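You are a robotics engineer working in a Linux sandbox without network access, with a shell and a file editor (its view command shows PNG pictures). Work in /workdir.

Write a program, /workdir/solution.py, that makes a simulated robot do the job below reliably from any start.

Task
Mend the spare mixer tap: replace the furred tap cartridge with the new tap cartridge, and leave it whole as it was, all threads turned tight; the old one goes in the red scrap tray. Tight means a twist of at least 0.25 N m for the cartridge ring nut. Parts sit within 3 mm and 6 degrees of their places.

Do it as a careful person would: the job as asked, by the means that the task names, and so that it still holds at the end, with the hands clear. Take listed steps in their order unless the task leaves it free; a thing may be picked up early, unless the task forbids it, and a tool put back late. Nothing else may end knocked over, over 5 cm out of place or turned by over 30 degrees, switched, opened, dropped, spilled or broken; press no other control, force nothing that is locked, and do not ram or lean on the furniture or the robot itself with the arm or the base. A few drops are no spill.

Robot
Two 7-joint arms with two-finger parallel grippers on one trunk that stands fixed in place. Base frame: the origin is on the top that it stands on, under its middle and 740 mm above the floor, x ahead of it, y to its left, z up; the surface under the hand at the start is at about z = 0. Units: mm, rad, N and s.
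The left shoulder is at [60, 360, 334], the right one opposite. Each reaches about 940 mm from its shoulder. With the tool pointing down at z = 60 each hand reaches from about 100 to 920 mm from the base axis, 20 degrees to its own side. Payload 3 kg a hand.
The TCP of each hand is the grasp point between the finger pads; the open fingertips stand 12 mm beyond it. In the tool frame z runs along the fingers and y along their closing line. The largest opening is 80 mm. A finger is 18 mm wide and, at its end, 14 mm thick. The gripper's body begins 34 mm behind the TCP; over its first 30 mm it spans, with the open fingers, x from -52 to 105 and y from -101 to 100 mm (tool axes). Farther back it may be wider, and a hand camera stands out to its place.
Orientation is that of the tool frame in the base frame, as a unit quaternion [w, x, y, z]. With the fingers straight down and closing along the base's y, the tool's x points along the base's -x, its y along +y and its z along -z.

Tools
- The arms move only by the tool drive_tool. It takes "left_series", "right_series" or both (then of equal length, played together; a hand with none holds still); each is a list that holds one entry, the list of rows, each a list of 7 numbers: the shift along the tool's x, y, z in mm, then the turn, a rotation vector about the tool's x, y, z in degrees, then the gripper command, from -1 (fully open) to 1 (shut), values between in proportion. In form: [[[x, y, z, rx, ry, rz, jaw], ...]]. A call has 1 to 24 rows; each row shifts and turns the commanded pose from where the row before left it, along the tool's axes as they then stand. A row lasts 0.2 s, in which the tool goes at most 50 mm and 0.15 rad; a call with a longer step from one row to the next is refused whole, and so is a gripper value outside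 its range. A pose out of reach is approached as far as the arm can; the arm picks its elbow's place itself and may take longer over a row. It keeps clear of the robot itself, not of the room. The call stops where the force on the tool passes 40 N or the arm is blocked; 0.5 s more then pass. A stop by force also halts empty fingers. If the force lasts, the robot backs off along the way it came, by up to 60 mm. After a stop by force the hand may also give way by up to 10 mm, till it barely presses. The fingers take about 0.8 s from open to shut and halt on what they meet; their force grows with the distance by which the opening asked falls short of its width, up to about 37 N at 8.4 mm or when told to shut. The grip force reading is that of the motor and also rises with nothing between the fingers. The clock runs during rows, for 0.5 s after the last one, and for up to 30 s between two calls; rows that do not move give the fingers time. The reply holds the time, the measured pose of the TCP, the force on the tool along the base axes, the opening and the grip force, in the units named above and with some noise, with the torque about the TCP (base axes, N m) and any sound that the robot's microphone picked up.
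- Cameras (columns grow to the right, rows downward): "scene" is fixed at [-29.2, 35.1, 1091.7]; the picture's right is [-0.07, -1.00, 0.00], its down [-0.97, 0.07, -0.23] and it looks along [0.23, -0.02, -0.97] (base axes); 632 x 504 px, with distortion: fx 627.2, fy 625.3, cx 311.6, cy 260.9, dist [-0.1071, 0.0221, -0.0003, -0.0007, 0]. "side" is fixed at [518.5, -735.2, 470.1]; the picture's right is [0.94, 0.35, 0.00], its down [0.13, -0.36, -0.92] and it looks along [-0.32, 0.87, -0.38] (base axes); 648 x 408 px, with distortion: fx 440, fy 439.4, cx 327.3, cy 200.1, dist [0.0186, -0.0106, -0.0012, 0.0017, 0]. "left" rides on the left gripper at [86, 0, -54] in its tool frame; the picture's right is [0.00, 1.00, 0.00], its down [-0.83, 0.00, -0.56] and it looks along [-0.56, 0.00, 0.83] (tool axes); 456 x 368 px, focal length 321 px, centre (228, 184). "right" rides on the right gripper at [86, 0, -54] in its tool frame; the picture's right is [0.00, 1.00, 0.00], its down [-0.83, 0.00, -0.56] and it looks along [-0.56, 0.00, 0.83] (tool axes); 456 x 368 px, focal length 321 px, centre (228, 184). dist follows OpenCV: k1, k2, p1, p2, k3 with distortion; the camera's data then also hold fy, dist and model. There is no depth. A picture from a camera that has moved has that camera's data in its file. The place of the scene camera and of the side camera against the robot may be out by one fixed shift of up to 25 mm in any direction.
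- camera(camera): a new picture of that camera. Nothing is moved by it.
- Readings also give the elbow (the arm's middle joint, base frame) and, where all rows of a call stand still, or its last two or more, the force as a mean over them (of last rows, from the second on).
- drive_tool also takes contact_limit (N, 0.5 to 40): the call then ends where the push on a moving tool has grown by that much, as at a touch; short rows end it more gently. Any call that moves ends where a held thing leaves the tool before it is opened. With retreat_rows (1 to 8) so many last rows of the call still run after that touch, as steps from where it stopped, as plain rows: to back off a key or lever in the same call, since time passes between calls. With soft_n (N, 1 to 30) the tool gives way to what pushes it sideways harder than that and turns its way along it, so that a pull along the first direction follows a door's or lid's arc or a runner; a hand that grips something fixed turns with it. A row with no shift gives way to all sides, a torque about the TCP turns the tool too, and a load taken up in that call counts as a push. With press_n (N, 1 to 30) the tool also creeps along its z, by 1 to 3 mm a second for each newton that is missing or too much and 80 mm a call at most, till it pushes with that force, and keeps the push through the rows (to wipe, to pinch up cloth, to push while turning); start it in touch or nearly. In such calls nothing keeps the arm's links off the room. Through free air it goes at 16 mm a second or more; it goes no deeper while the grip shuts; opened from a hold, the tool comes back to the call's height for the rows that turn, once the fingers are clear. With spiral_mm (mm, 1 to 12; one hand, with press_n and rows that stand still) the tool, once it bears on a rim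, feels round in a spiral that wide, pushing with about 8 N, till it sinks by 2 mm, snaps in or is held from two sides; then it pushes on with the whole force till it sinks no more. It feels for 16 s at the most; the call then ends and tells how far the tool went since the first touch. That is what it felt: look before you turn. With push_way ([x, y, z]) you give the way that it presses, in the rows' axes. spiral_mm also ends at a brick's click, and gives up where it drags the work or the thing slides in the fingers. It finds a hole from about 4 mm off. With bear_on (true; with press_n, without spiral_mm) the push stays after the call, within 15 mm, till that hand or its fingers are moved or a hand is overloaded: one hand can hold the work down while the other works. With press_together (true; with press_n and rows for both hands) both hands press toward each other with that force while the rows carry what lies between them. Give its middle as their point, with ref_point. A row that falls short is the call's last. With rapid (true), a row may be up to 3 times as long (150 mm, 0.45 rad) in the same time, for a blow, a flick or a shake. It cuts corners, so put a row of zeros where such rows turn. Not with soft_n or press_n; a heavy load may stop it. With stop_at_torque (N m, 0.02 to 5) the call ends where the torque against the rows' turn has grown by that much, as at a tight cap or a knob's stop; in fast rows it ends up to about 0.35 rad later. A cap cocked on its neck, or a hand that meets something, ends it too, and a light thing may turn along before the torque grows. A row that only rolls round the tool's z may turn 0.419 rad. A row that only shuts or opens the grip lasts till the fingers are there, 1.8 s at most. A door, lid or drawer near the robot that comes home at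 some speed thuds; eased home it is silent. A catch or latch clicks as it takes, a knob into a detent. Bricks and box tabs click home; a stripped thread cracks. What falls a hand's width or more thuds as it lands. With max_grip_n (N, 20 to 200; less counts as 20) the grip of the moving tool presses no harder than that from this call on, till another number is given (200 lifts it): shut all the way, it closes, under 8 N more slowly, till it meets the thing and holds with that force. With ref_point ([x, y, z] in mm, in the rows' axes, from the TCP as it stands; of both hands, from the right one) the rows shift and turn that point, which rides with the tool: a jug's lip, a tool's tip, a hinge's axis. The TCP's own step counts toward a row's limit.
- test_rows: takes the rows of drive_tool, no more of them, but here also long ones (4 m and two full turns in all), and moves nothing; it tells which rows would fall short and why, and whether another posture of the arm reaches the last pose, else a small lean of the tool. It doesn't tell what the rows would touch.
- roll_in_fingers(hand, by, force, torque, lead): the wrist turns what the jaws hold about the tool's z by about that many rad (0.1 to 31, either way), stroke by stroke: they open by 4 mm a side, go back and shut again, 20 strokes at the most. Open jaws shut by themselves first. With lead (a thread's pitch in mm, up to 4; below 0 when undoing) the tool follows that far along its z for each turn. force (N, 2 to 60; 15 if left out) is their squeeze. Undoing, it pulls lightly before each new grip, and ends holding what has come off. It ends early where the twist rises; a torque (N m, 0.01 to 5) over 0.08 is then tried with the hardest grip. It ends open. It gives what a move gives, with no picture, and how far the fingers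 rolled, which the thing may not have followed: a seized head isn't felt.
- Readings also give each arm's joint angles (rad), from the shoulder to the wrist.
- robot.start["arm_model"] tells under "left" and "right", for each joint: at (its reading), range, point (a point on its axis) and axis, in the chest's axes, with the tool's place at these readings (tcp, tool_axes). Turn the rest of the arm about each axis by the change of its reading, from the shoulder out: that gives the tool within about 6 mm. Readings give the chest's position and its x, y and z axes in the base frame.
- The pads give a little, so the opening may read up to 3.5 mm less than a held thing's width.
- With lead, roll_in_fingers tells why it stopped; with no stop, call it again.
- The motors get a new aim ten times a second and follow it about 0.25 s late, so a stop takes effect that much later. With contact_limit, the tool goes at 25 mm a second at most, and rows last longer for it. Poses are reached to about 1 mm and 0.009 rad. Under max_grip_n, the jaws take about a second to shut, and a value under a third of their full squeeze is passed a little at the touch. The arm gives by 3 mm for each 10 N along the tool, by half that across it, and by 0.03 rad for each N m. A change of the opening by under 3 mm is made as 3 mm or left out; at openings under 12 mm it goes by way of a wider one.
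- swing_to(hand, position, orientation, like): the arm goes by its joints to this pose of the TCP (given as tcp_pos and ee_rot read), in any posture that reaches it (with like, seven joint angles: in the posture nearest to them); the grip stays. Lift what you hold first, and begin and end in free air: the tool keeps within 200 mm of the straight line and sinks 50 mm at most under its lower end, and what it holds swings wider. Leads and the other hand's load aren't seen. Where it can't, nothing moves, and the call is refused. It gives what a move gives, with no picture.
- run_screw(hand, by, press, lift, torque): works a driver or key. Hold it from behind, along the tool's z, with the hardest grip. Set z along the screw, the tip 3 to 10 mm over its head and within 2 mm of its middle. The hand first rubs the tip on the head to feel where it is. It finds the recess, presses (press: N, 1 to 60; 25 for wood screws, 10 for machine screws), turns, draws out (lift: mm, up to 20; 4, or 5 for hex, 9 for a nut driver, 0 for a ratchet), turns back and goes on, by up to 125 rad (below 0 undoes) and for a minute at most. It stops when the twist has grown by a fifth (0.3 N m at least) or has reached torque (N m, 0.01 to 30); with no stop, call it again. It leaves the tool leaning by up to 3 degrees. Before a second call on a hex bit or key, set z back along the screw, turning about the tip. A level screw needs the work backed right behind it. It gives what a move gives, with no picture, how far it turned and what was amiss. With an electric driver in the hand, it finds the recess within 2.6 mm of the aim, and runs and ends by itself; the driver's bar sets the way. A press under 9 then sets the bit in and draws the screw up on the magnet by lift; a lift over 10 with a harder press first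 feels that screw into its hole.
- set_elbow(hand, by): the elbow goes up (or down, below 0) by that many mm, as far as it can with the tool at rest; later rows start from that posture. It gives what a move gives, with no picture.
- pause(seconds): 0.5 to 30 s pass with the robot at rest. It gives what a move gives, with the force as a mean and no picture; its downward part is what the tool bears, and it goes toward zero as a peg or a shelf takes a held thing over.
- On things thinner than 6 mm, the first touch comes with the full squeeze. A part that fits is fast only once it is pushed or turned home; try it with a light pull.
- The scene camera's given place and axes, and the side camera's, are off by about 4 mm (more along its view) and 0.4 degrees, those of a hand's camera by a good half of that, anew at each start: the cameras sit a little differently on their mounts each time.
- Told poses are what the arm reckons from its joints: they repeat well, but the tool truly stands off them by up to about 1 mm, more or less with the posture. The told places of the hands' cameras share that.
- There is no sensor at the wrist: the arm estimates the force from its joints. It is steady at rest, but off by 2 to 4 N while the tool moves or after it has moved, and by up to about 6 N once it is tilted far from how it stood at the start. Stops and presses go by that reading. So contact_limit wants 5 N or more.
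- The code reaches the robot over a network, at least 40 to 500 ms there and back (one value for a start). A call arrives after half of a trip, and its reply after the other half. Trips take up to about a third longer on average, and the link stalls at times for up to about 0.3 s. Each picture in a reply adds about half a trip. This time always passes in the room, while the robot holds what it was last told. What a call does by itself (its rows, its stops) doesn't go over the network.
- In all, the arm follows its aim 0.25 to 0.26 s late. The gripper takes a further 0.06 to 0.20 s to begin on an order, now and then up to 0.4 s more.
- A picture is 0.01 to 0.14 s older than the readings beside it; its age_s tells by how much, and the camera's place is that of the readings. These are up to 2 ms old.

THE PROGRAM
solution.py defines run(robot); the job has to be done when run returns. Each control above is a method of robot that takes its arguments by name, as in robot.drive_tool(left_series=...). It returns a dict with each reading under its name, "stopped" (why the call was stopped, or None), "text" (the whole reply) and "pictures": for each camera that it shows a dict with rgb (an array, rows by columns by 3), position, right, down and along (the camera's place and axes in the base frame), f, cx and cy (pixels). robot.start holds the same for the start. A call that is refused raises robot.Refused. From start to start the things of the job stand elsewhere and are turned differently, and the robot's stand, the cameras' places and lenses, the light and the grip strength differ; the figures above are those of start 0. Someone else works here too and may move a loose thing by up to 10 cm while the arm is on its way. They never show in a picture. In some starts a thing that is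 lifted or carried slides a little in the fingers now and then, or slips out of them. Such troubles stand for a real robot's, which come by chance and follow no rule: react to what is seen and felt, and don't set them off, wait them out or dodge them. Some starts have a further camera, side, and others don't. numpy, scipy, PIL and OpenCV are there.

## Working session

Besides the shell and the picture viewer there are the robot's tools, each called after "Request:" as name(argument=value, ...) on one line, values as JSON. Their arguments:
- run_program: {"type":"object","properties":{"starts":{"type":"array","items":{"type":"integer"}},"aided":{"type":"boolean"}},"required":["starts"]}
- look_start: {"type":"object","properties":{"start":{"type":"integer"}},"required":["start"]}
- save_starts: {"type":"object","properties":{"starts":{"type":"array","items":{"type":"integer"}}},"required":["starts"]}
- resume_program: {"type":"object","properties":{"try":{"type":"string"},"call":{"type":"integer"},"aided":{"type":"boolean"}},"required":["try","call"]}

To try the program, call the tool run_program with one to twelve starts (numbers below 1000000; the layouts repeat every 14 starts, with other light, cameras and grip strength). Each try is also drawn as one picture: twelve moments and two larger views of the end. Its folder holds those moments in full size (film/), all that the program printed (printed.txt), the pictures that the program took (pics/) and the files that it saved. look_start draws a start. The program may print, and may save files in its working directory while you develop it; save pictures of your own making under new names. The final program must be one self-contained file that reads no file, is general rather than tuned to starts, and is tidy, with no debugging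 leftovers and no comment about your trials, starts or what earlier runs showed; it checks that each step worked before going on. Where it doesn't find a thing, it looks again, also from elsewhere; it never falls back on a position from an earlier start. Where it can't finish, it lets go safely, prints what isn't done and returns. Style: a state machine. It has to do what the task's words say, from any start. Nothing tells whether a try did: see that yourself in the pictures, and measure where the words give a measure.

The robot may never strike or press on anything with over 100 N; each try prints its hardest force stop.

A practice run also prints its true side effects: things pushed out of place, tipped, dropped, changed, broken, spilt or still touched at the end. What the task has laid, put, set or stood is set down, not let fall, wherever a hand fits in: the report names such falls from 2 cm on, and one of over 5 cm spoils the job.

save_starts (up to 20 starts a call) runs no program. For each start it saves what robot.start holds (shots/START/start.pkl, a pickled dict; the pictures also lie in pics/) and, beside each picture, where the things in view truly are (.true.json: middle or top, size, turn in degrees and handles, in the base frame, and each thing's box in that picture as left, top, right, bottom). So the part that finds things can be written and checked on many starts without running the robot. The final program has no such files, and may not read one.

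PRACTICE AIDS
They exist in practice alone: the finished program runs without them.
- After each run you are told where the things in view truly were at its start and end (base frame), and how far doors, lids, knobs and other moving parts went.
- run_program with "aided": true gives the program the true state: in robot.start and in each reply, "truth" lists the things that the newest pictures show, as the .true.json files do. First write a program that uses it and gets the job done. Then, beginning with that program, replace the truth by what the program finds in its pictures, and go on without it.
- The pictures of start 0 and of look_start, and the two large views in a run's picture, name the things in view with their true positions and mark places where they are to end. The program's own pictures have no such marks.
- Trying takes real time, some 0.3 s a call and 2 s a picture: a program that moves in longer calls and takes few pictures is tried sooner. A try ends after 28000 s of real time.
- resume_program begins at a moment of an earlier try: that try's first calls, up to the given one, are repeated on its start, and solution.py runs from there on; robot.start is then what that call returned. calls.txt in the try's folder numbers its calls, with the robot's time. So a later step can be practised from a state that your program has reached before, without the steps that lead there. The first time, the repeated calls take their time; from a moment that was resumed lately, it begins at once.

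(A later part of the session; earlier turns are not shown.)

View /workdir/runs/143_start476/film.png

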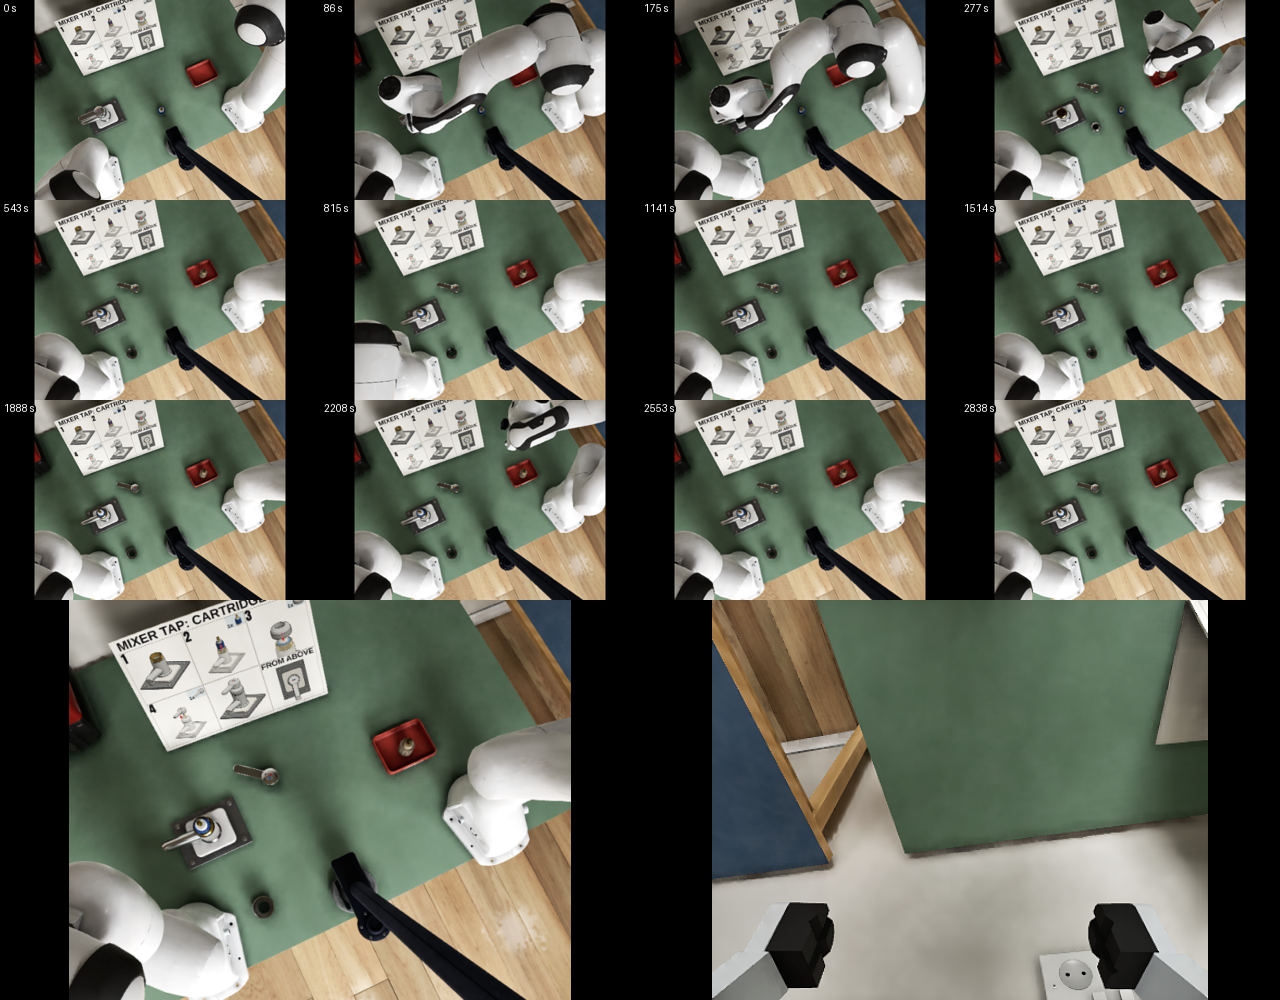

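View /workdir/runs/143_start487/film.png

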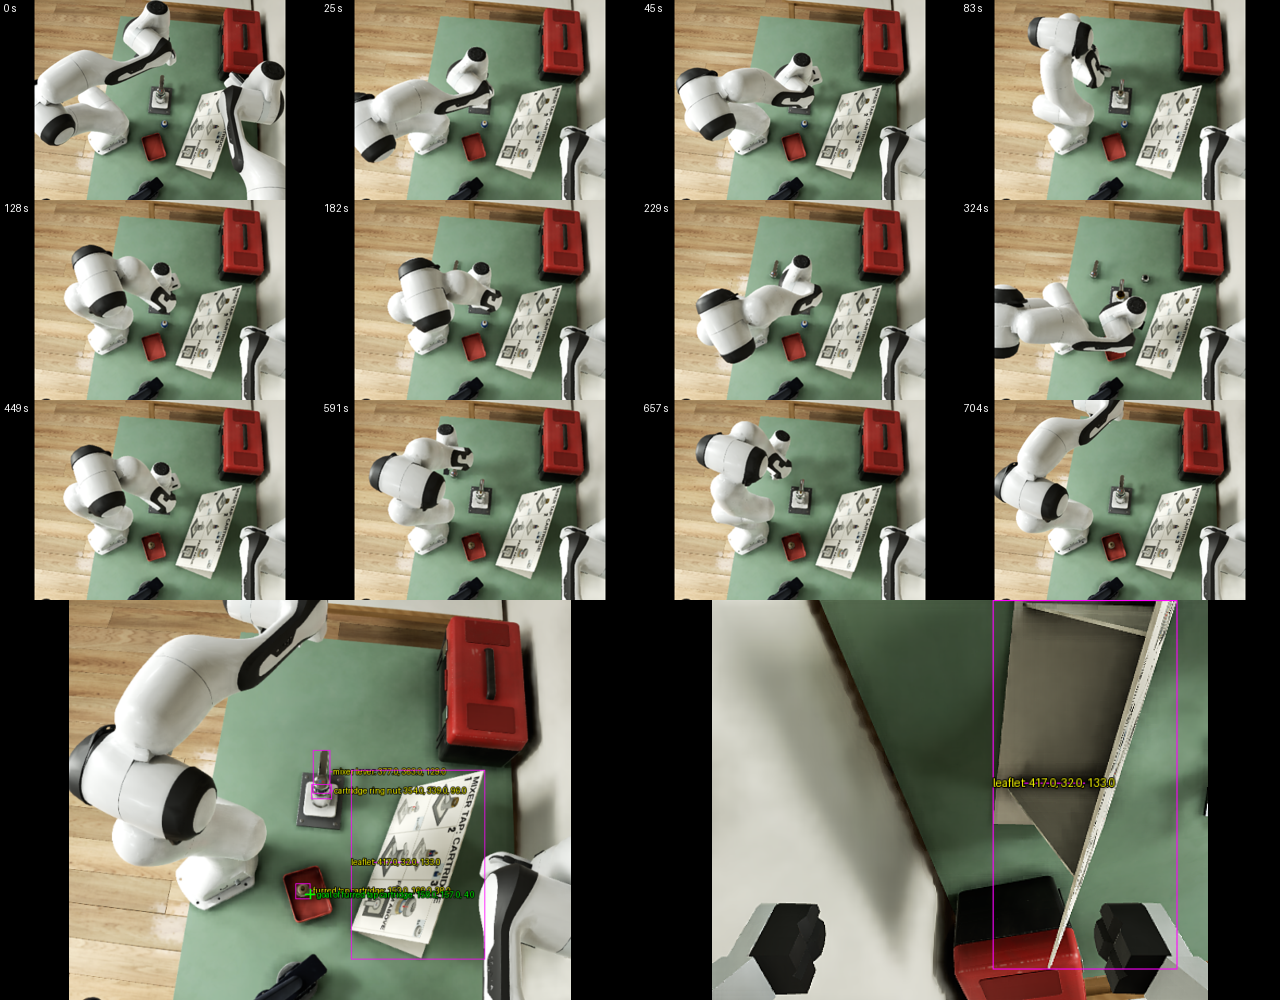

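```bash
cd /workdir && ls runs/143_start476 && ls runs/143_start476/pics | wc -l && head -c 1500 runs/143_start476/calls.txt && cat dev/src/f_job.py
```

```text
calls.txt
film
film.png
pics
printed.txt
solution.py
366
1 1.3 s test_rows
2 2.7 s drive_tool
3 3.5 s swing_to
4 15.0 s drive_tool
5 16.4 s swing_to
6 28.9 s drive_tool
7 30.2 s swing_to
8 43.5 s drive_tool
9 44.9 s swing_to
10 45.0 s test_rows
11 47.7 s drive_tool
12 49.0 s swing_to
13 49.0 s camera
14 50.7 s test_rows
15 50.8 s camera
16 50.9 s test_rows
17 53.5 s drive_tool
18 53.6 s camera
19 54.9 s camera
20 56.4 s test_rows
21 60.7 s drive_tool
22 61.8 s set_elbow
23 61.8 s camera
24 65.7 s test_rows
25 65.7 s test_rows
26 65.8 s test_rows
27 67.0 s drive_tool
28 67.1 s camera
29 67.2 s test_rows
30 70.8 s drive_tool
31 72.0 s set_elbow
32 72.1 s camera
33 72.3 s test_rows
34 72.3 s test_rows
35 72.4 s test_rows
36 73.4 s drive_tool
37 74.4 s set_elbow
38 74.4 s camera
39 74.6 s test_rows
40 76.7 s drive_tool
41 76.8 s camera
42 76.9 s test_rows
43 79.1 s drive_tool
44 79.2 s camera
45 80.1 s camera
46 82.2 s test_rows
47 82.3 s test_rows
48 82.3 s test_rows
49 82.4 s test_rows
50 82.5 s test_rows
51 82.6 s test_rows
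52 82.7 s test_rows
53 82.8 s test_rows
54 82.9 s test_rows
55 84.1 s drive_tool
56 84.2 s test_rows
57 85.7 s drive_tool
58 85.8 s camera
59 90.3 s drive_tool
60 92.7 s drive_tool
61 95.3 s drive_tool
62 95.4 s camera
63 97.0 s test_rows
64 99.2 s drive_tool
65 100.8 s drive_tool
66 100.9 s camera
67 104.8 s drive_tool
68 105.9 s drive_tool
69 107.5 s drive_tool
70 108.5 s drive_tool
71 109.9 s drive_tool
72 110.0 s camera
73 111.3 s drive_tool
74 111.3 s test_rows
75 113.1 s drive_tool
76 116.7 s drive_tool
77 # --------------------------------------------------------------------------------------- job

HOVER = 65.0            # a grasp is looked at from this far back
HAND_HEIGHT = 105.0     # the least height of an empty hand on its way
CARRY_HEIGHT = 40.0     # how high a part is lifted off the table
SAG = 20.0              # how much lower a part may hang that has slipped
TIGHT_TWIST = 0.5       # N m, twice what the ring nut needs
PITCHES = (0, -12, -25, -35, -50, 12, 22, 30, 36)                         # of the grasps worth trying
LAST_RESORTS = ((62, []), (80, []), (80, ["margin"]), (80, ["margin", "robot"]))    # openings, and what to disregard
LEVER_TURNS = np.array([0, 12, -12, 24, -24, 180, 168, 192, 156, 204.0])     # of the hand against the handle


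class State(Enum):
    SURVEY = auto()         # map the table from above
    LOOK_ROUND = auto()     # look with the hands' cameras for what does not show from above
    MEASURE_TAP = auto()    # find the tap exactly with the hand's camera
    DECIDE = auto()         # choose the next step from where the parts are
    FETCH = auto()          # take a part up from the table, or pull it off the tap
    SHIFT = auto()          # get any hold on a part that lies too cramped for a proper one
    UNSCREW = auto()        # undo the ring nut and lift it off
    PARK = auto()           # stand the held part on the table
    SCRAP = auto()          # set the old cartridge down in the tray
    MOUNT = auto()          # put the held part on the tap
    TIGHTEN = auto()        # screw the ring nut tight
    SEARCH = auto()         # look for a part that is not where it was
    RECOVER = auto()        # get clear after a step has gone wrong
    RESCUE = auto()         # put a part that is held askew down in the open
    INSPECT = auto()        # look the finished job over and withdraw
    GIVE_UP = auto()        # let go safely and say what is not done
    DONE = auto()


class Job:
    """The state machine. Each state does one step, checks it, and returns the next state."""

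    STEPS, TROUBLES = 160, 14       # it gives up after so many of either

    def __init__(self, robot):
        self.robot, self.room = robot, Room()
        self.arms = [Arm(robot, side, self.room) for side in ("left", "right")]
        self.worker = self.scrapper = None  # the arms that are to work on the tap and to go to the tray
        self.arm = None                     # the arm that is in use
        self.tap = self.tray = None
        self.overheads, self.close_views = [], []
        self.scene_shift = np.zeros(3)      # the error of the scene camera's told place
        self.measured = False
        self.lies = {}                      # the parts that are not in the hand, as last seen
        self.lost = {}                      # the parts to be searched for, with the places where they last were
        self.losses = []                    # each part that was lost, with the place
        self.part = None                    # the part that the present step is about
        self.hold = None                    # how the hand holds it, while it does
        self.screwed = THREAD_TURN          # how far the ring nut is turned on
        self.axis = None                    # where the ring nut's axis is, as seen and then as felt
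        self.strokes = None                 # the yaws between which the hand can turn the ring nut
        self.lever_costs = None             # what speaks against each of the LEVER_TURNS on the tap
        self.scrapped, self.fitted = False, []
        self.handovers = 0                  # how often the old cartridge has been left to the other hand

    def run(self):
        state, troubles = State.SURVEY, 0
        for step in count():
            if state is State.DONE:
                return
            try:
                if state is not State.GIVE_UP and (step > self.STEPS or troubles > self.TROUBLES):
                    raise Stuck("too much has gone wrong")
                state = getattr(self, state.name.lower())()
            except (Trouble, self.robot.Refused) as trouble:
                print(f"{state.name.lower()}: {trouble}")
                state, troubles = State.RECOVER, troubles + 1
            except Exception as reason:
                print(f"Giving up: {reason}.")
                state = State.DONE if state is State.GIVE_UP else State.GIVE_UP

    # The states.

    def survey(self):
        pictures = self.robot.start["pictures"]
        self.overheads = [View(pictures["scene"])]
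        self.close_views = [View(pictures[arm.side]) for arm in self.arms]
        self.spot_layout()
        for arm in self.arms[::-1]:
            self.put_away(arm)
        self.overheads.insert(0, self.overhead())
        self.spot_layout()
        self.arm, rest = self.arms[0], self.arms[0].pose
        for twist in (0, 1.6 * self.arm.twist_middle):
            if self.arm.travel(rest + [0, 0, 0, twist, 0]):
                self.close_views.append(self.arm.look())
        self.spot_layout()
        return State.MEASURE_TAP if self.tap and self.tray and not self.room.blind else State.LOOK_ROUND

    def look_round(self):
        for x, y in product((230, 480), (230, 0, -230)):
            self.close_views += filter(None, [self.look_at((x, y), 480)])
            self.spot_layout()
            if self.tap and self.tray and not self.room.blind:
                break
        if not (self.tap and self.tray):
            raise Stuck("the tap or the scrap tray is nowhere to be seen")
        return State.MEASURE_TAP

    def measure_tap(self):
        arm = self.worker = self.scrapper = self.bring_out(self.arms[0])
        self.see_past(arm)
        rough = self.tap.foot
        lie, *views = self.make_out_tap(rough)
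        self.place_tap(lie)
        for z, sides in ((225, (0.05, 0.9)), (175, (0.92, 0.5, 0.05))):
            low, high = self.yaw_window(z, 140, 80)
            for side in sides:
                if arm.travel(pose_at(self.tap.foot, z, low + side * (high - low))):
                    arm.raise_elbow()
                    views.append(arm.look())
        tap, arm.mount = calibrate(assembly([LEVER, NUT, OLD]), self.tap, views)
        self.place_tap(tap)

        self.scene_shift = tap.foot - rough
        for view in self.overheads:
            view.origin = view.told_origin + self.scene_shift
        self.overheads.append(self.overhead())
        self.close_views += views
        self.measured, self.axis = True, tap.foot
        self.spot_layout()
        self.strokes = self.yaw_window(NUT.seat + NUT.grip, 120, NUT.width + 16)
        self.lever_costs = self.rate_lever_turns()
        if NEW not in self.lies:
            self.lost[NEW] = tap.foot
        return State.DECIDE

    def decide(self):
        due = next((part for part in (NEW, NUT, LEVER) if part not in self.fitted), None)
        in_the_way = [part for part in (LEVER, NUT, OLD, NEW) if part not in self.fitted and self.on_tap(part)]
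        if self.hold:
            if self.part is OLD:
                return State.SCRAP
            return State.MOUNT if self.part is due and self.scrapped and not in_the_way else State.PARK
        if self.lost:
            self.part = next(iter(self.lost))
            return State.SEARCH
        if due is NUT and in_the_way == [NUT] and self.on_thread():
            return State.TIGHTEN
        self.part = in_the_way[0] if in_the_way else due if self.scrapped else OLD
        if self.part is None:
            return State.INSPECT
        return State.UNSCREW if self.part is NUT and self.on_thread() else State.FETCH

    def fetch(self):
        part, lie = self.part, self.lies[self.part]
        from_tap, grasps = self.on_tap(part), self.grasps(part, lie)
        if not grasps:
            return State.SHIFT
        poses, widths, costs = grasps
        back = max(HOVER, HAND_HEIGHT - lie.at(part.middle)[2])
        opening = min(widths[costs.argmin()] + (26 if from_tap else 34), 80)
        pose = self.reach_by_either(poses, costs + self.rim_costs(poses, opening), back, self.around(part), opening)
        if pose is None:
            return State.SHIFT
        width, grasp = widths[(poses == pose).all(axis=1)][0], Lie.of_tool(pose).within(lie)

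        faint = self.losses_at(lie.at(part.middle), 12)     # it has turned up where it seemed to be gone
        for distance in (0,) if from_tap else (28, 0):
            if not self.see_again(part, SEEN if distance and not faint else SEEN / 2):
                self.arm.retreat(backed_off(pose, back))
                return self.lose(part, lie.at(part.middle))
            tool = grasp.out_of(self.lies[part])
            if apart(tool.foot, pose) > 9 and distance:
                return State.DECIDE
            self.approach(backed_off(pose_of(tool.foot, tool.axes), distance))
        self.close_on(width)
        self.take_up(self.lies[part])
        self.lift()
        return State.DECIDE

    def shift(self):
        part, lie = self.part, self.lies[self.part]
        back = max(HOVER, HAND_HEIGHT - lie.at(part.middle)[2])
        for opening, ignore in () if self.on_tap(part) else LAST_RESORTS:
            poses = self.rough_grasps(part, lie, opening)
            costs = abs(poses[:, 4]) / 3 + poses[:, 2]
            if "robot" in ignore:
                costs = -2 * self.room.clearance(backed_off(poses, 90)[:, :3], 0.0, self.arm)
            costs += self.rim_costs(poses, opening)
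            pose = self.reach_by_either(poses, costs, back, self.around(part) + ignore, opening)
            if pose is not None:
                break
        else:
            print(f"Neither hand can get at what looks like the {part.name}.")
            return self.lose(part, lie.at(part.middle))
        if not self.see_again(part, SEEN / 2) or apart(self.lies[part].at(part.middle), lie.at(part.middle)) > 12:
            return self.lose(part, lie.at(part.middle))
        self.approach(pose)
        self.arm.grip = self.arm.jaws(*np.linspace(opening, 0, 12), 0)
        self.take_up(lie)
        return State.RESCUE if self.arm.grip > 4 else State.RECOVER

    def unscrew(self):
        low, high = self.strokes
        arm = self.grip_nut(low)
        while True:
            self.screwed -= high - low
            self.stroke(high)
            if self.screwed < 240:
                z = arm.measured()[2]
                arm.move(raised(arm.pose, 4.5), rest=3)
                if arm.measured()[2] > z + 3 and arm.force()[2] > -5:
                    break
            if self.screwed < -THREAD_TURN:
                raise Stuck("the ring nut does not come loose")
            self.grip_nut(low, again=True)
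        self.screwed = 0.0
        self.take_up(Lie.standing(self.axis, arm.measured()[2] - NUT.grip))
        self.lift()
        return State.DECIDE

    def park(self):
        arm, part = self.arm, self.part
        for pitch in (self.hold.best_pitch()[0], arm.pose[4]):      # stood up, or else the way it is held
            poses, costs = self.free_spots(pitch)
            if arm.reach(raised(poses, CARRY_HEIGHT), costs, 0, onward=-CARRY_HEIGHT - 4) is not None:
                break
        else:
            raise Stuck(f"there is no room for the {part.name}")
        lie = self.touch_down(0.0)
        self.release()
        if lie.tilt > 8 or part.lowest(lie) > 4:
            return self.lose(part, lie.at(part.middle))
        self.note(part, Lie.standing(lie.foot, 0, lie.heading))
        return State.DECIDE if self.see_again(part, SEEN / 2) else self.lose(part, lie.foot)

    def scrap(self):
        arm, height = self.arm, TRAY_RIM + 18
        for leeway in (12, 12, 25, 25):
            poses, costs = self.tray_poses()
            if arm.reach(raised(poses, height - TRAY_FLOOR), costs, 0, onward=TRAY_FLOOR - height) is None:
                return self.hand_over()
            seen = spot_tray_again(arm.look(), self.tray)
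            if seen and apart(seen[0], self.tray.foot) < leeway:
                break
            self.place_tray(*(seen or self.find_tray()))
        else:
            raise Trouble("the scrap tray is not under the hand")
        try:
            arm.move(arm.pose + np.r_[(seen[0] - self.held().at(OLD.halfway))[:2] / 2, 0, 0, 0])
            lie = self.touch_down(TRAY_FLOOR)
        except OutOfReach:
            self.lift()
            return self.hand_over()
        self.release()
        self.scrapped = self.shows_in_tray(arm.look())
        return State.DECIDE if self.scrapped else self.lose(OLD, lie.foot)

    def mount(self):
        arm, part = self.arm, self.part
        entry = MOUTH if part is NEW else STEM_TOP
        home = part.seat + (THREAD_PITCH * THREAD_TURN / 360 if part is NUT else 0)
        if arm is not self.worker or abs(self.hold.upright_pitch) > (27 if part is NEW else 14):
            return State.PARK
        if part is LEVER:
            yaws = [self.tap.heading + arm.measured()[3] - self.held().heading]
        elif part is NUT:
            yaws = self.strokes[1] - np.arange(0, 30, 5.0)
        else:
            yaws = np.arange(0, 360, 15.0)
        poses = np.array([self.hold.pose_for(self.tap.foot, home, yaw) for yaw in yaws])
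        costs = arm.cost(raised(poses, -8 * (part is NEW)), 0, self.around(part))
        if part is NUT:
            costs += self.strokes[1] - yaws
        pose = arm.reach(raised(poses, entry + 20 - home), costs, 0, onward=home - entry - 20)
< truncated lines 354-773 >
... np.argmax(least - abs(np.arange(len(least)) - len(least) / 2) / 10)
            if least[first] < 8:
                steps -= 1
                continue
            barred = [end for end, beyond in ((first, -6), (first + steps, 6))
                      if not arm.can_turn(poses[first + steps // 2], poses[end] + [0, 0, -2, beyond, 0])]
            if not barred:
                return yaws[first], yaws[first + steps]
            room[barred] = 0
        raise Stuck("there is no room to turn the hand over the tap")

    def rate_lever_turns(self):
        """With the hand over the tap: what speaks against each turn of the hand for pressing the lever on."""
        arm = self.worker
        poses = poses_over(self.tap.foot, LEVER.seat + LEVER.grip, self.tap.heading + LEVER_TURNS)
        costs = arm.cost(poses, HOVER, ["tap"] + [part.name for part in (LEVER, NUT, OLD, NEW)], 68.0)
        cramped = [np.isinf(cost) or not arm.can_turn(pose, raised(pose, -14)) for pose, cost in zip(poses, costs)]
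        return np.minimum(costs + abs(wrap(LEVER_TURNS)) / 12 + 20 * np.array(cramped), 80)

    def grasps(self, part, lie):
        """Poses that take hold of the part, with its width at each and what speaks against each."""
        axis, floor, slanted = lie.axes[:, 2], part.lowest(lie), 8 < lie.tilt < 172
        if slanted:
            yaws = bearing(axis) + np.array([0.0, 180.0])
        elif part is LEVER:
            yaws = bearing(lie.axes[:, 0]) + (LEVER_TURNS if lie.tilt < 90 else np.array([90, -90, 70, -70, 110, -110]))
        else:
            yaws = np.arange(0, 360, 15.0)
        against = np.zeros(len(yaws))
        if part is LEVER and lie.tilt <= 8:
            against = 1.5 * self.lever_costs
        options, places = [], self.free_places()[0][::2] if part is NEW and lie.tilt > 60 else None
        for (rank, (height, width)), (yaw, cost), pitch in product(enumerate(part.grips), zip(yaws, against), PITCHES):
            if pitch and self.on_tap(part) and not slanted:
                continue
            pose = np.r_[lie.at((0, 0, height)), yaw, pitch]
            rise = max(floor + 1 + least_height(pitch) - pose[2], 0)
            pose = raised(pose, rise)
            if rise > 6 or not straddles(pose, width, part, lie):
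                continue
            hold = Hold(part, lie.within(Lie.of_tool(pose)))
            if part is OLD:
                cost += abs(pitch)
            else:
                cost += 1.2 * min(abs(hold.upright_pitch), 25) + 2 * hold.best_pitch()[1]
            if places is not None and cost < 180:
                cost += 100 / max(self.places_with_room(hold, places), 1)
            options.append((pose, width, cost + 12 * (rank if lie.tilt < 45 else len(part.grips) - 1 - rank)))
        return [np.array(column) for column in zip(*options)]

    def places_with_room(self, hold, places):
        """At how many of these places the worker has room to put a part down that it holds so."""
        poses = places[:, None] @ np.eye(3, 5) + hold.poses_down(hold.best_pitch()[0])
        return (self.worker.clearance(poses, ["arms"], 70.0) > Arm.TIGHT).any(axis=1).sum()

    def rough_grasps(self, part, lie, opening):
        """Poses at any yaw that have the part between the fingers, which will turn it as they close."""
        places = lie.at([part.middle, part.halfway])
        poses = [pose_at(place, max(place[2] + rise, part.lowest(lie) + least_height(pitch) + 0.5), yaw, pitch)
                 for place, rise, yaw, pitch in product(places, (0, 6), range(0, 360, 15), (0, -20, -40, 18, 30, 40))
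                 if part.lowest(lie) + least_height(pitch) - hang(TIP_CORNERS, pitch) < place[2] - 2]
        poses = [pose for pose in poses if straddles(pose, opening - 9, part, lie)]
        return np.unique(np.reshape(poses, (-1, 5)), axis=0)

    def rim_costs(self, poses, opening):
        """Rules out the grasps that would have the tray's rim between the fingers, and so take the tray along."""
        between = np.linspace((0, -opening / 2, 4), (0, opening / 2, 4), 17)
        points = poses[:, None, :3] + between @ np.swapaxes(tool_axes(poses), -1, -2)
        gaps = np.min([block.distance(points) for block in self.room.things["tray's rim"]], axis=(0, 2))
        return np.where(gaps > 9, 0.0, np.inf)

    def free_places(self):
        """Up to 400 places of free table within the taker's reach, and the room round each."""
        places = GRID[::3, ::3].reshape(-1, 3)
        reach = apart(places, self.taker().shoulder)
        places = places[(places[:, 0] > 80) & (apart(places, self.tap.foot) < 520) & (reach > 320) & (reach < 780)]
        room = self.room.clearance(places + 15 * UP, 0.0, self.arm)
        between = np.linspace(places, self.tap.foot, 12) + 40 * UP
        usable = (room > 26) & (self.room.clearance(between, 0.0, self.arm, self.room.things).min(axis=0) > 0)
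        if not usable.any():
            raise Stuck(f"there is no room for the {self.part.name}")
        every = usable.sum() // 400 + 1
        return places[usable][::every], room[usable][::every]

    def free_spots(self, pitch):
        """Poses at this pitch that set the held part down on free table, so that it can well be taken again."""
        arm, hold = self.arm, self.hold
        places, room = self.free_places()
        wanted = 45 if abs(pitch - hold.upright_pitch) < 8 else 90
        costs = apart(places, self.tap.foot) / 12 - np.minimum(room, wanted) / 2 + 25 * self.losses_at(places, 40)

        poses = places[:, None] @ np.eye(3, 5) + hold.poses_down(pitch)
        twisting = abs(arm.polar(poses)[..., 3] - arm.polar(arm.pose)[3]) / 30
        costs = costs[:, None] + twisting + arm.cost(poses, 35, opening=70.0)
        lie, usable = hold.lie.out_of(Lie.of_tool(hold.pose_for((0, 0), 0, 0, pitch))), np.isfinite(costs).any(axis=1)
        load, arm.load = arm.load, NO_LOAD
        costs[usable] += self.retaking_costs(lie, places[usable])
        arm.load = load
        best = np.arange(len(places)), costs.argmin(axis=1)
        return poses[best], costs[best]

    def retaking_costs(self, lie, places):
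        """What speaks against taking the part up again from this lie, moved to each place and turned by each yaw."""
        part, taker = self.part, self.taker()
        lying = part is NEW and lie.tilt > 60 and self.grasps(part, lie)
        if lying:
            grasps, _, against = lying
            righting = [index for index in np.argsort(against) if against[index] < 180]
            options = {tuple(grasps[index, 3:]): (grasps[index], against[index]) for index in righting[::-1]}.values()
        else:
            turn = lie.heading + LEVER_TURNS[self.lever_costs.argmin()] if part is LEVER else 0
            options = [(pose_at((0, 0), part.grip, turn), 0)]
        costs, ignore = np.full((len(places), 1), 200.0), ["arms"] * (self.arm is not taker)
        shifts, back = places[:, None] @ np.eye(3, 5), max(HOVER, HAND_HEIGHT - lie.at(part.middle)[2])
        for grasp, cost in options:
            poses = [np.r_[Lie.standing((0, 0), 0, yaw).at(grasp[:3]), grasp[3:] + (yaw, 0)] for yaw in PARKING_YAWS]
            costs = np.minimum(costs, cost + taker.cost(shifts + poses, back, ignore, 80.0))
        return costs if lying or part is LEVER else costs.min(axis=1, keepdims=True)

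    def tray_poses(self):
        """Poses that set the old cartridge in the tray, standing or lying; steep ones as a last resort."""
        arm, poses, costs = self.arm, [], []
        outward = bearing(self.tray.foot - arm.shoulder)
        place, steepest = self.tray.foot + 8 * level(outward), -30 if self.handovers < 2 else -45
        for pitch, twist in product(np.arange(steepest, 21, 5.0), range(-120, 121, 30)):
            tilt = abs(wrap(pitch - self.hold.upright_pitch))
            if not self.hold.fall(pitch):
                pose = self.hold.pose_for(place, TRAY_FLOOR, outward + twist, pitch)
                pose[:2] += (place - self.hold.lie.out_of(Lie.of_tool(pose)).at(OLD.halfway))[:2]
                poses.append(pose)
                costs.append(0.8 * min(tilt, abs(tilt - 90)))
        poses = np.array(poses).reshape(-1, 5)
        return poses, costs + arm.cost(poses, HOVER, ["tray", "tray's rim"], 50.0)

    # Going places.

    def reach_by_either(self, poses, costs, back, ignore, opening):
        """Let whichever hand can go and wait so far behind the best of these poses. Returns that pose, or None."""
        for arm in sorted(self.arms, key=lambda arm: arm is not self.taker()) if len(poses) else ():
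            total = costs + arm.cost(poses, back, ignore + ["arms"] * (arm is not self.arm), opening)
            if np.isfinite(total).any():
                self.bring_out(arm).jaws(opening)
                pose = arm.reach(poses, total, back)
                if pose is not None:
                    return pose
        return None

    def put_away(self, arm):
        """An idle arm goes up and aside; one beside the tap points away from it, to leave the most room."""
        outward = np.sign(arm.shoulder[1])
        if arm.way_back is None:
            poses = arm.aloft(outward * np.arange(30.0, -70, -10))
            poses = np.vstack([poses[arm.clearance(poses) > arm.ROOMY], arm.home])
            if arm.reach(poses, np.arange(len(poses)), 0) is None:
                raise Stuck(f"the {arm.side} arm cannot withdraw")
            arm.swing(arm.pose)
            arm.way_back = arm.polar(arm.pose)[0]
        beside = self.tap and apart(self.tap.foot, arm.shoulder) < 420 and arm is not self.arms[0]
        if beside and len(self.fitted) < 3 and abs(arm.polar(arm.pose)[0] - arm.way_back) < 1:
            arm.sweep(outward * np.clip(abs(wrap(bearing(arm.shoulder - self.tap.foot))) - 10, 80, 150))

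    def bring_out(self, arm):
        for other in self.arms:
            if other is not arm:
                self.put_away(other)
        if arm.way_back is not None:
            turn = arm.polar(arm.pose)[0]
            for turn in np.linspace(turn, arm.way_back, int(np.ceil(abs(turn - arm.way_back) / 50)) + 1)[1:]:
                arm.swing(arm.aloft(turn))
        self.arm, arm.way_back = arm, None
        return arm

    # Handling.

    def approach(self, pose):
        if self.arm.move(pose, step=8, rest=2, contact_limit=12):
            self.arm.barred.append(pose)
            for part, lie in list(self.lies.items()):
                if part is not self.part and not self.on_tap(part) and apart(lie.foot, pose) < 130:
                    self.lose(part, lie.at(part.middle))
            raise Trouble(f"something is in the way of the {self.part.name}")
        self.arm.settle(0.8)

    def close_on(self, width):
        self.arm.grip = self.arm.jaws(width + 6, width + 3, width, width - 3, 0, 0)
        if abs(self.arm.grip - width) > 4.5:
            self.lose(self.part, self.arm.pose)
            raise Trouble(f"the fingers closed to {self.arm.grip:.0f} mm, not on the {self.part.name}")

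    def get_clear(self):
        """Draw the held part off the tap, or lift it off the table."""
        arm, lie = self.arm, self.held()
        low = self.part.lowest(lie)
        if apart(lie.foot, self.tap.foot) < 20 and low > 30:
            top = STEM_TOP if self.on_tap(OLD) or self.on_tap(NEW) else MOUTH
            arm.move(raised(arm.pose, max(top + 18 - low, 5)), step=4, rest=1)
        elif low < CARRY_HEIGHT:
            distance = (CARRY_HEIGHT - low) / max(np.cos(np.radians(arm.pose[4])), 0.6)
            arm.retreat(backed_off(arm.pose, distance), step=10, rest=1)

    def lift(self):
        self.get_clear()
        self.see_held(self.arm.look())

    def touch_down(self, z):
        """Lower the held part till it rests on the surface at this height. Returns how it lies then."""
        arm = self.arm
        self.see_held(arm.look())
        fall = self.hold.fall(arm.pose[4])
        floor = z + hang(TIP_CORNERS, arm.pose[4]) + 1
        arm.lower(raised(arm.pose, max(z + (fall or -3) - self.part.lowest(self.held()), floor - arm.pose[2])))
        lie = self.held()
        if self.part.lowest(lie) > z + fall + 10:
            self.note_obstacle(lie.foot, self.part.lowest(lie))
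            raise Trouble(f"the {self.part.name} has touched something on its way down")
        arm.ease()
        self.note(self.part, lie)
        return lie

    def release(self):
        arm = self.arm
        width = float(arm.read("opening"))
        self.hold, arm.load = None, NO_LOAD
        arm.slacken()
        arm.jaws(width + 3, width + 9, width + 26)
        arm.retreat(backed_off(arm.pose, 35))
        arm.retreat(raised(arm.pose, max(HOVER - 35, HAND_HEIGHT - arm.pose[2])), rest=1)
        arm.settle()

    def lower_and_let_go(self):
        arm = self.arm
        if self.hold:
            arm.move(pose_at(arm.pose, least_height(arm.pose[4]) + 2, *arm.pose[3:]), step=3, contact_limit=7)
        if arm.opening == 0:
            self.release()

    def nut_pose(self, place, yaw):
        undone = THREAD_TURN - np.clip(self.screwed, 0, THREAD_TURN)
        return pose_at(place, NUT.seat + NUT.grip + THREAD_PITCH * undone / 360, yaw)

    def grip_nut(self, yaw, again=False):
        """Take hold of the ring nut on its thread: coming from afar, or again after a stroke."""
        self.part, arm, pose = NUT, self.bring_out(self.worker), self.nut_pose(self.axis, yaw)
        if again:
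            arm.move(self.nut_pose(arm.measured(), arm.pose[3]))
            arm.slacken()
            arm.jaws(NUT.width + 16)
            arm.drive(np.linspace(arm.pose, pose, int(np.ceil(abs(yaw - arm.pose[3]) / 22)) + 1)[1:])
            arm.settle()
        else:
            arm.jaws(NUT.width + 24)
            if arm.reach(pose[None], [0], HOVER) is None:
                raise Stuck("the hand cannot get at the ring nut")
            self.approach(pose)
            arm.pose = pose
        self.close_on(NUT.width)
        return arm

    def stroke(self, yaw, **options):
        """Turn the gripped nut to this yaw, following its thread; screwing on, bear on it a little."""
        arm, start = self.arm, self.arm.measured()
        pose = raised(self.nut_pose(self.axis, yaw), -1.5 * (yaw < arm.pose[3]))
        rows = int(np.ceil(abs(yaw - arm.pose[3]) / 12))
        stopped = arm.drive([*np.linspace(arm.pose, pose, rows + 1)[1:], pose], **options)
        if abs(arm.pose[3] - start[3]) > 45:
            self.axis = pivot(start, arm.measured())    # the nut has led the hand round its true axis
        return stopped

    def press_lever(self):
        """Press the lever home with the shut fingers."""
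        arm = self.arm
        arm.jaws(0)
        top = pose_at(self.tap.foot, LEVER.seat + 27 + FINGERTIP, arm.pose[3])
        arm.move(raised(top, 40))
        arm.lower(top)
        arm.press(35, 6)
        arm.move(raised(top, 40))
        arm.jaws(68)


def run(robot):
    Job(robot).run()
```

```bash
cd /workdir && sed -n 255,470p dev/src/f_job.py
```

```text
        entry = MOUTH if part is NEW else STEM_TOP
        home = part.seat + (THREAD_PITCH * THREAD_TURN / 360 if part is NUT else 0)
        if arm is not self.worker or abs(self.hold.upright_pitch) > (27 if part is NEW else 14):
            return State.PARK
        if part is LEVER:
            yaws = [self.tap.heading + arm.measured()[3] - self.held().heading]
        elif part is NUT:
            yaws = self.strokes[1] - np.arange(0, 30, 5.0)
        else:
            yaws = np.arange(0, 360, 15.0)
        poses = np.array([self.hold.pose_for(self.tap.foot, home, yaw) for yaw in yaws])
        costs = arm.cost(raised(poses, -8 * (part is NEW)), 0, self.around(part))
        if part is NUT:
            costs += self.strokes[1] - yaws
        pose = arm.reach(raised(poses, entry + 20 - home), costs, 0, onward=home - entry - 20)
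        if pose is None:
            return State.PARK

        # A nut that catches its thread in a firm grip jolts the arm, so it is left to slide the last of the way.
        aimed, enough = home + np.array((3, 5.5) if part is NUT else (-1, 3.5))
        for ahead, aside in ((0, 0), (0, 0), (1.6, 0), (-1.6, 0), (0, 1.6), (0, -1.6)):
            view = arm.look()
            self.see_held(view)
            aim = self.see_tap(view).foot + ahead * level(pose[3]) + aside * level(pose[3] + 90)
            arm.move(self.hold.pose_for(aim, entry + 5, pose[3]), rest=2)
            arm.settle(0.5)
            arm.lower(self.hold.pose_for(aim, aimed, pose[3]))
            if part is LEVER and self.held().foot[2] > enough:
                arm.feel_in()
            if self.held().foot[2] < enough:
                break
            arm.move(raised(arm.pose, entry + 20 - self.held().foot[2]), step=8, rest=1)
        else:
            print(f"The {part.name} does not go on; taking it anew.")
            return State.PARK

        if part is not NUT:
            arm.press(26 if part is NEW else 33, 5)
        self.note(part, Lie.standing(self.tap.foot, home, self.tap.heading))
        self.release()
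        for _ in range(2):
            if part is LEVER and not arm.latched:
                self.press_lever()
        if not self.check_seat(part, home) or part is LEVER and not arm.latched:
            return self.lose(part, self.tap.foot)
        if part is not NUT:
            self.fitted.append(part)
        return State.DECIDE

    def tighten(self):
        low, high = self.strokes
        arm = self.grip_nut(high)
        while self.screwed < THREAD_TURN - 90:
            turn = min(high - low, THREAD_TURN - 70 - self.screwed)
            self.screwed += turn
            if self.stroke(high - turn, stop_at_torque=0.6):
                self.screwed = THREAD_TURN
            self.grip_nut(high, again=True)
        for _ in range(45):     # in short turns, which keep the hand within the yaws that it has room for
            tight = arm.roll(by=0.5, force=60, torque=TIGHT_TWIST, lead=THREAD_PITCH)
            if tight:
                break
            self.grip_nut(high, again=True)
        self.screwed = THREAD_TURN
        self.note(NUT, Lie.standing(self.tap.foot, NUT.seat))
        self.release()
        arm.untwist()
        if not tight or not self.check_seat(NUT, NUT.seat):
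            raise Trouble("the ring nut is not tight on its seat")
        self.fitted.append(NUT)
        return State.DECIDE

    def search(self):
        part = self.part
        self.room.things["unseen"] = [Block(self.tap.foot, 170, 45)]
        for place in self.places_to_search(self.lost[part]):
            view = self.look_at(place, 265)
            if view is None:
                continue
            self.place_tray(*(spot_tray_again(view, self.tray) or (self.tray.foot, self.tray.heading)))
            for guess in self.guesses(part, view, place):
                lie = self.confirm(part, guess, view)
                if lie:
                    del self.lost[part], self.room.things["unseen"]
                    self.note(part, lie)
                    self.map_room()
                    self.scrapped |= part is OLD and self.settled_in_tray(lie)
                    return State.DECIDE
        raise Stuck(f"the {part.name} is nowhere to be found within reach")

    def recover(self):
        arm = self.arm
        if not self.measured:
            for arm in self.arms:
                if arm.reply.get("stopped") and arm.barred:
                    self.note_obstacle(arm.barred[-1], 1000)
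                    arm.retreat(arm.home)
            return State.SURVEY
        grip, arm.grip = arm.grip, 0.0
        arm.grip = opening = arm.jaws(arm.opening)
        if self.hold and opening < 4:
            self.lose(self.part, self.held().at(self.part.middle))
        if self.hold and opening < grip - 3:
            return State.RESCUE
        if not self.hold:
            arm.jaws(max(opening + 16, 40))
            arm.retreat(backed_off(arm.pose, 30), step=8)
            arm.retreat(raised(arm.pose, np.clip(200 - arm.pose[2], 0, 40)), step=8, rest=1)
        else:
            self.lift()
        return State.DECIDE

    def rescue(self):
        arm, lie = self.arm, self.held()
        self.take_up(Lie(lie.foot - SAG * UP, lie.axes))
        self.get_clear()
        places, room = self.free_places()
        poses = arm.pose + (places - point(lie.at(self.part.middle), self.part.lowest(self.held()) - 15)) @ np.eye(3, 5)
        costs = apart(poses, arm.pose) / 12 - np.minimum(room, 100) + 25 * self.losses_at(places, 40)
        if arm.reach(poses, costs + arm.cost(poses, 0), 0) is None:
            raise Stuck(f"there is no room for the {self.part.name}")
        self.lower_and_let_go()
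        return self.lose(self.part, arm.pose)

    def inspect(self):
        for arm in self.arms:
            self.put_away(arm)
        if not self.worker.latched:
            self.fitted.remove(LEVER)
            return State.DECIDE
        if not self.shows_in_tray(self.overhead()):
            view = self.look_at(self.tray.foot, 265)
            if view and not self.shows_in_tray(view):
                self.scrapped = False
                return self.lose(OLD, self.tray.foot)
            self.put_away(self.arm)
        print("The tap has its new cartridge, and the old one is in the scrap tray.")
        return State.DONE

    def give_up(self):
        undone = [f"the {part.name} is not fitted" for part in (NEW, NUT, LEVER) if part not in self.fitted]
        print("Not done:", "; ".join(["the old cartridge is not in the tray"] * (not self.scrapped) + undone))
        for step in (self.park, self.lower_and_let_go, lambda: self.put_away(self.arm)):
            with suppress(Trouble, Stuck, self.robot.Refused):
                if self.arm and (self.hold or step != self.park):
                    step()
        return State.DONE

    # What is where.

    def note(self, part, lie):
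        self.lies[part] = lie
        self.room.things[part.name] = [Block(centre, centre[2] + 0.7 * radius, radius) for centre, radius in
                                       zip(lie.at(part.balls[:, :3]), part.balls[:, 3])]

    def note_obstacle(self, place, height):
        self.room.things.setdefault("obstacles", []).append(Block(place, height, 30))

    def forget(self, part):
        self.lies.pop(part, None)
        self.room.things.pop(part.name, None)

    def lose(self, part, place):
        print(f"Looking for the {part.name}.")
        self.forget(part)
        self.lost[part], self.hold, self.arm.load = point(place, 0), None, NO_LOAD
        self.losses.append((part, place))
        return State.DECIDE

    def hand_over(self):
        """The arm in use cannot reach into the tray: have the old cartridge parked for the other one."""
        self.scrapper = next(arm for arm in self.arms if arm is not self.arm)
        self.handovers += 1
        if self.handovers > 4:
            raise Stuck("the scrap tray is out of reach")
        return State.PARK

    def taker(self):
        """The arm that should take the present part up."""
        return self.scrapper if self.part is OLD else self.worker

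    def take_up(self, lie):
        """From now on the part, which lies so, rides with the hand."""
        self.forget(self.part)
        self.hold = Hold(self.part, lie.within(self.arm.tool()))
        self.arm.load = np.c_[self.hold.lie.at(self.part.balls[:, :3]), self.part.balls[:, 3]]

    def held(self):
        return self.hold.lie.out_of(self.arm.tool())

    def on_tap(self, part):
        middle = self.lies[part].at(part.middle) if part in self.lies else None
        return middle is not None and apart(middle, self.tap.foot) < 35 and middle[2] > 65

    def on_thread(self):
        return self.on_tap(NUT) and self.lies[NUT].foot[2] < NUT.seat + 7.5

    def settled_in_tray(self, lie):
        """Tell whether the old cartridge is in the tray: clear of the rim, or else not to be laid any better."""
        middle = lie.at(OLD.middle)
        leaning = 10 < lie.tilt < 80
        return self.surface(middle) == TRAY_FLOOR and (not leaning or self.losses_at(middle, 60) > 1)

    def around(self, part):
        """The things that the hand may come close to when it handles this part."""
        if part in self.lies and not self.on_tap(part):
            return [part.name, "tray"]
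        return ["tap", part.name] + [other.name for other in self.lies if self.on_tap(other)]

    def place_tap(self, lie):
        tap = self.tap = Lie.standing(lie.foot, 0, lie.heading)
        self.room.things["tap"] = [Block(tap.foot, MOUTH, 26), Block(tap.foot, 7, 0, tap.heading, PLATE),
                                   Block(tap.foot, 18, 0, tap.heading, PLINTH),
                                   Block(tap.at((55, 0, 0)), 75, 15, tap.heading, (50, 0))]
        for part in (LEVER, NUT, OLD):
            self.note(part, Lie.standing(tap.foot, part.seat, tap.heading))
```

```bash
cd /workdir && cat dev/replay.py; cat dev/log.py; ls runs/143_start476/pics | grep png | sed -n 45,110p | tr '\n' ' '
```

```text
"""replay a run's recorded replies through its own (or the present) program, up to call n; returns the Job"""
import pickle,glob,cv2,numpy as np,os,sys
class End(BaseException): pass
def replay(run,n,own=True,quiet=True):
    d=glob.glob(f'/workdir/runs/{run}*')[0]; G={'__name__':'sol'}
    exec(open(d+'/solution.py' if own else '/workdir/solution.py').read(),G); G['OFFLINE']=True
    G['_p']=(lambda *a:None) if quiet else print
    f=open(d+'/replay.pkl','rb')
    class R:
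        start=pickle.load(f); k=0
        class Refused(Exception): pass
        def __getattr__(s,name):
            def call(**kw):
                if s.k>=n:
                    if s.free: return {}
                    raise End
                nm,k0,r=pickle.load(f); s.k+=1
                assert nm==name,(s.k,nm,name)
                for p in r['pictures'].values(): p['rgb']=cv2.imdecode(p['rgb'],1)
                return r
            return call
    r=R(); r.free=False; jobs=[]; init=G['Job'].__init__
    def ini(s,robot): jobs.append(s); init(s,robot)
    G['Job'].__init__=ini
    try: G['run'](r)
    except End: pass
    r.free=True
    return jobs[0],G


# ---- dev only
import pickle, time as _time
np.set_printoptions(precision=1, suppress=True, linewidth=220)
OFFLINE=False
class Spy:
    """Wraps the robot: prints each call, saves pictures with truth."""
    def __init__(s, robot, verbose=True):
        s.r=robot; s.start=robot.start; s.last=robot.start; s.Refused=robot.Refused; s.n=0; s.tag=''; s.log=[]; s.verbose=verbose
        s.truth={t['name']:t for t in robot.start.get('truth') or []}
        if not OFFLINE: pickle.dump(dict(robot.start),open('replay.pkl','wb'))
    def __getattr__(s,name):
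        def call(**kw):
            try: r=getattr(s.r,name)(**kw)
            except s.Refused as e:
                _p('   REFUSED',name,e); raise
            s.n+=1
            q=dict(r); q['pictures']={c:dict(p,rgb=cv2.imencode('.png',p['rgb'])[1]) for c,p in (r.get('pictures') or {}).items()}
            if not OFFLINE:
                with open('replay.pkl','ab') as o: pickle.dump((name,kw,q),o)
            if name=='camera':
                c=kw['camera']; p=dict(r['pictures'][c]); p['rgb']=cv2.imencode('.png',p['rgb'][...,::-1])[1]
                for t in r.get('truth') or []: s.truth[t['name']]=t
                import sys; f=sys._getframe(1); st=[]
                while f and len(st)<4: st.append(f.f_code.co_name); f=f.f_back
                rec=dict(n=s.n,cam=c,tag=s.tag,stack=st,pic=p,truth=r.get('truth'),rd={k:v for k,v in s.last.items() if k not in('pictures','truth','arm_model')})
                if not OFFLINE:
                    with open('log.pkl','ab') as o: pickle.dump(rec,o)
                if True: _p(f'  {s.n} pic {c} {st[1:3]}',' | '.join(f"{t['name'][:6]} {[int(v) for v in t['centre']]} {t['yaw']:.0f} {t['tilt']}" for t in r.get('truth') or [] if any(k in t['name'] for k in('cartridge','lever'))))
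            elif name=='test_rows':
                bad=[v for k,v in r.items() if 'fall short' in k and v]
                if bad: _p(f'  {s.n} test short',str(bad)[:150])
            else:
                s.last=r; h=kw.get('hand') or ('left' if 'left_series' in kw else 'right')
                ex=[l for l in r['text'].split('\n') if not l.startswith(('chest','left_','right_','t:','right joints','left joints','stopped'))]
                R=Rotation.from_quat(np.roll(r[h+'_ee_rot'],-1)).as_matrix(); yaw=bearing(R[:,1])-90; pit=np.degrees(np.arctan2(R[:,2]@level(yaw),-R[2,2]))
                _p(f"  {s.n} {name[:5]} {h[0]} t{r['t']:.0f} {np.array(r[h+'_tcp_pos'])} {wrap(yaw):.1f} {pit:.1f} F{np.array(r.get(h+'_mean force',r[h+'_wrist_force']))} Mz{r[h+'_ft_torque'][2]} o{r[h+'_opening']} g{r[h+'_gripper_force']:.0f} q3 {r[h+'_joint angles'][2]:.1f}",(r['stopped'] or '')[:60],str(ex)[:120] if ex else '')
            return r
        return call
1168_right.png 1189_left.png 1210_right.png 1216_right.png 1220_right.png 1224_right.png 1228_right.png 1232_right.png 1236_right.png 1240_right.png 1244_scene.png 1249_right.png 1254_right.png 1259_right.png 1271_left.png 1284_right.png 1288_right.png 1292_right.png 1296_right.png 1301_right.png 1305_right.png 1318_left.png 1332_right.png 1336_right.png 1340_right.png 1345_right.png 1363_left.png 1369_left.png 1384_right.png 1388_right.png 1392_right.png 1396_right.png 1400_right.png 1404_right.png 1408_right.png 1413_right.png 1418_right.png 1425_right.png 1435_right.png 1441_right.png 1445_right.png 1449_right.png 1453_right.png 165_right.png 171_right.png 177_right.png 183_right.png 188_right.png 193_right.png 195_right.png 201_right.png 206_right.png 208_right.png 213_right.png 223_right.png 228_right.png 232_right.png 237_right.png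 241_right.png 246_right.png 256_right.png 260_right.png 267_right.png 270_right.png 274_right.png 282_right.png 
```

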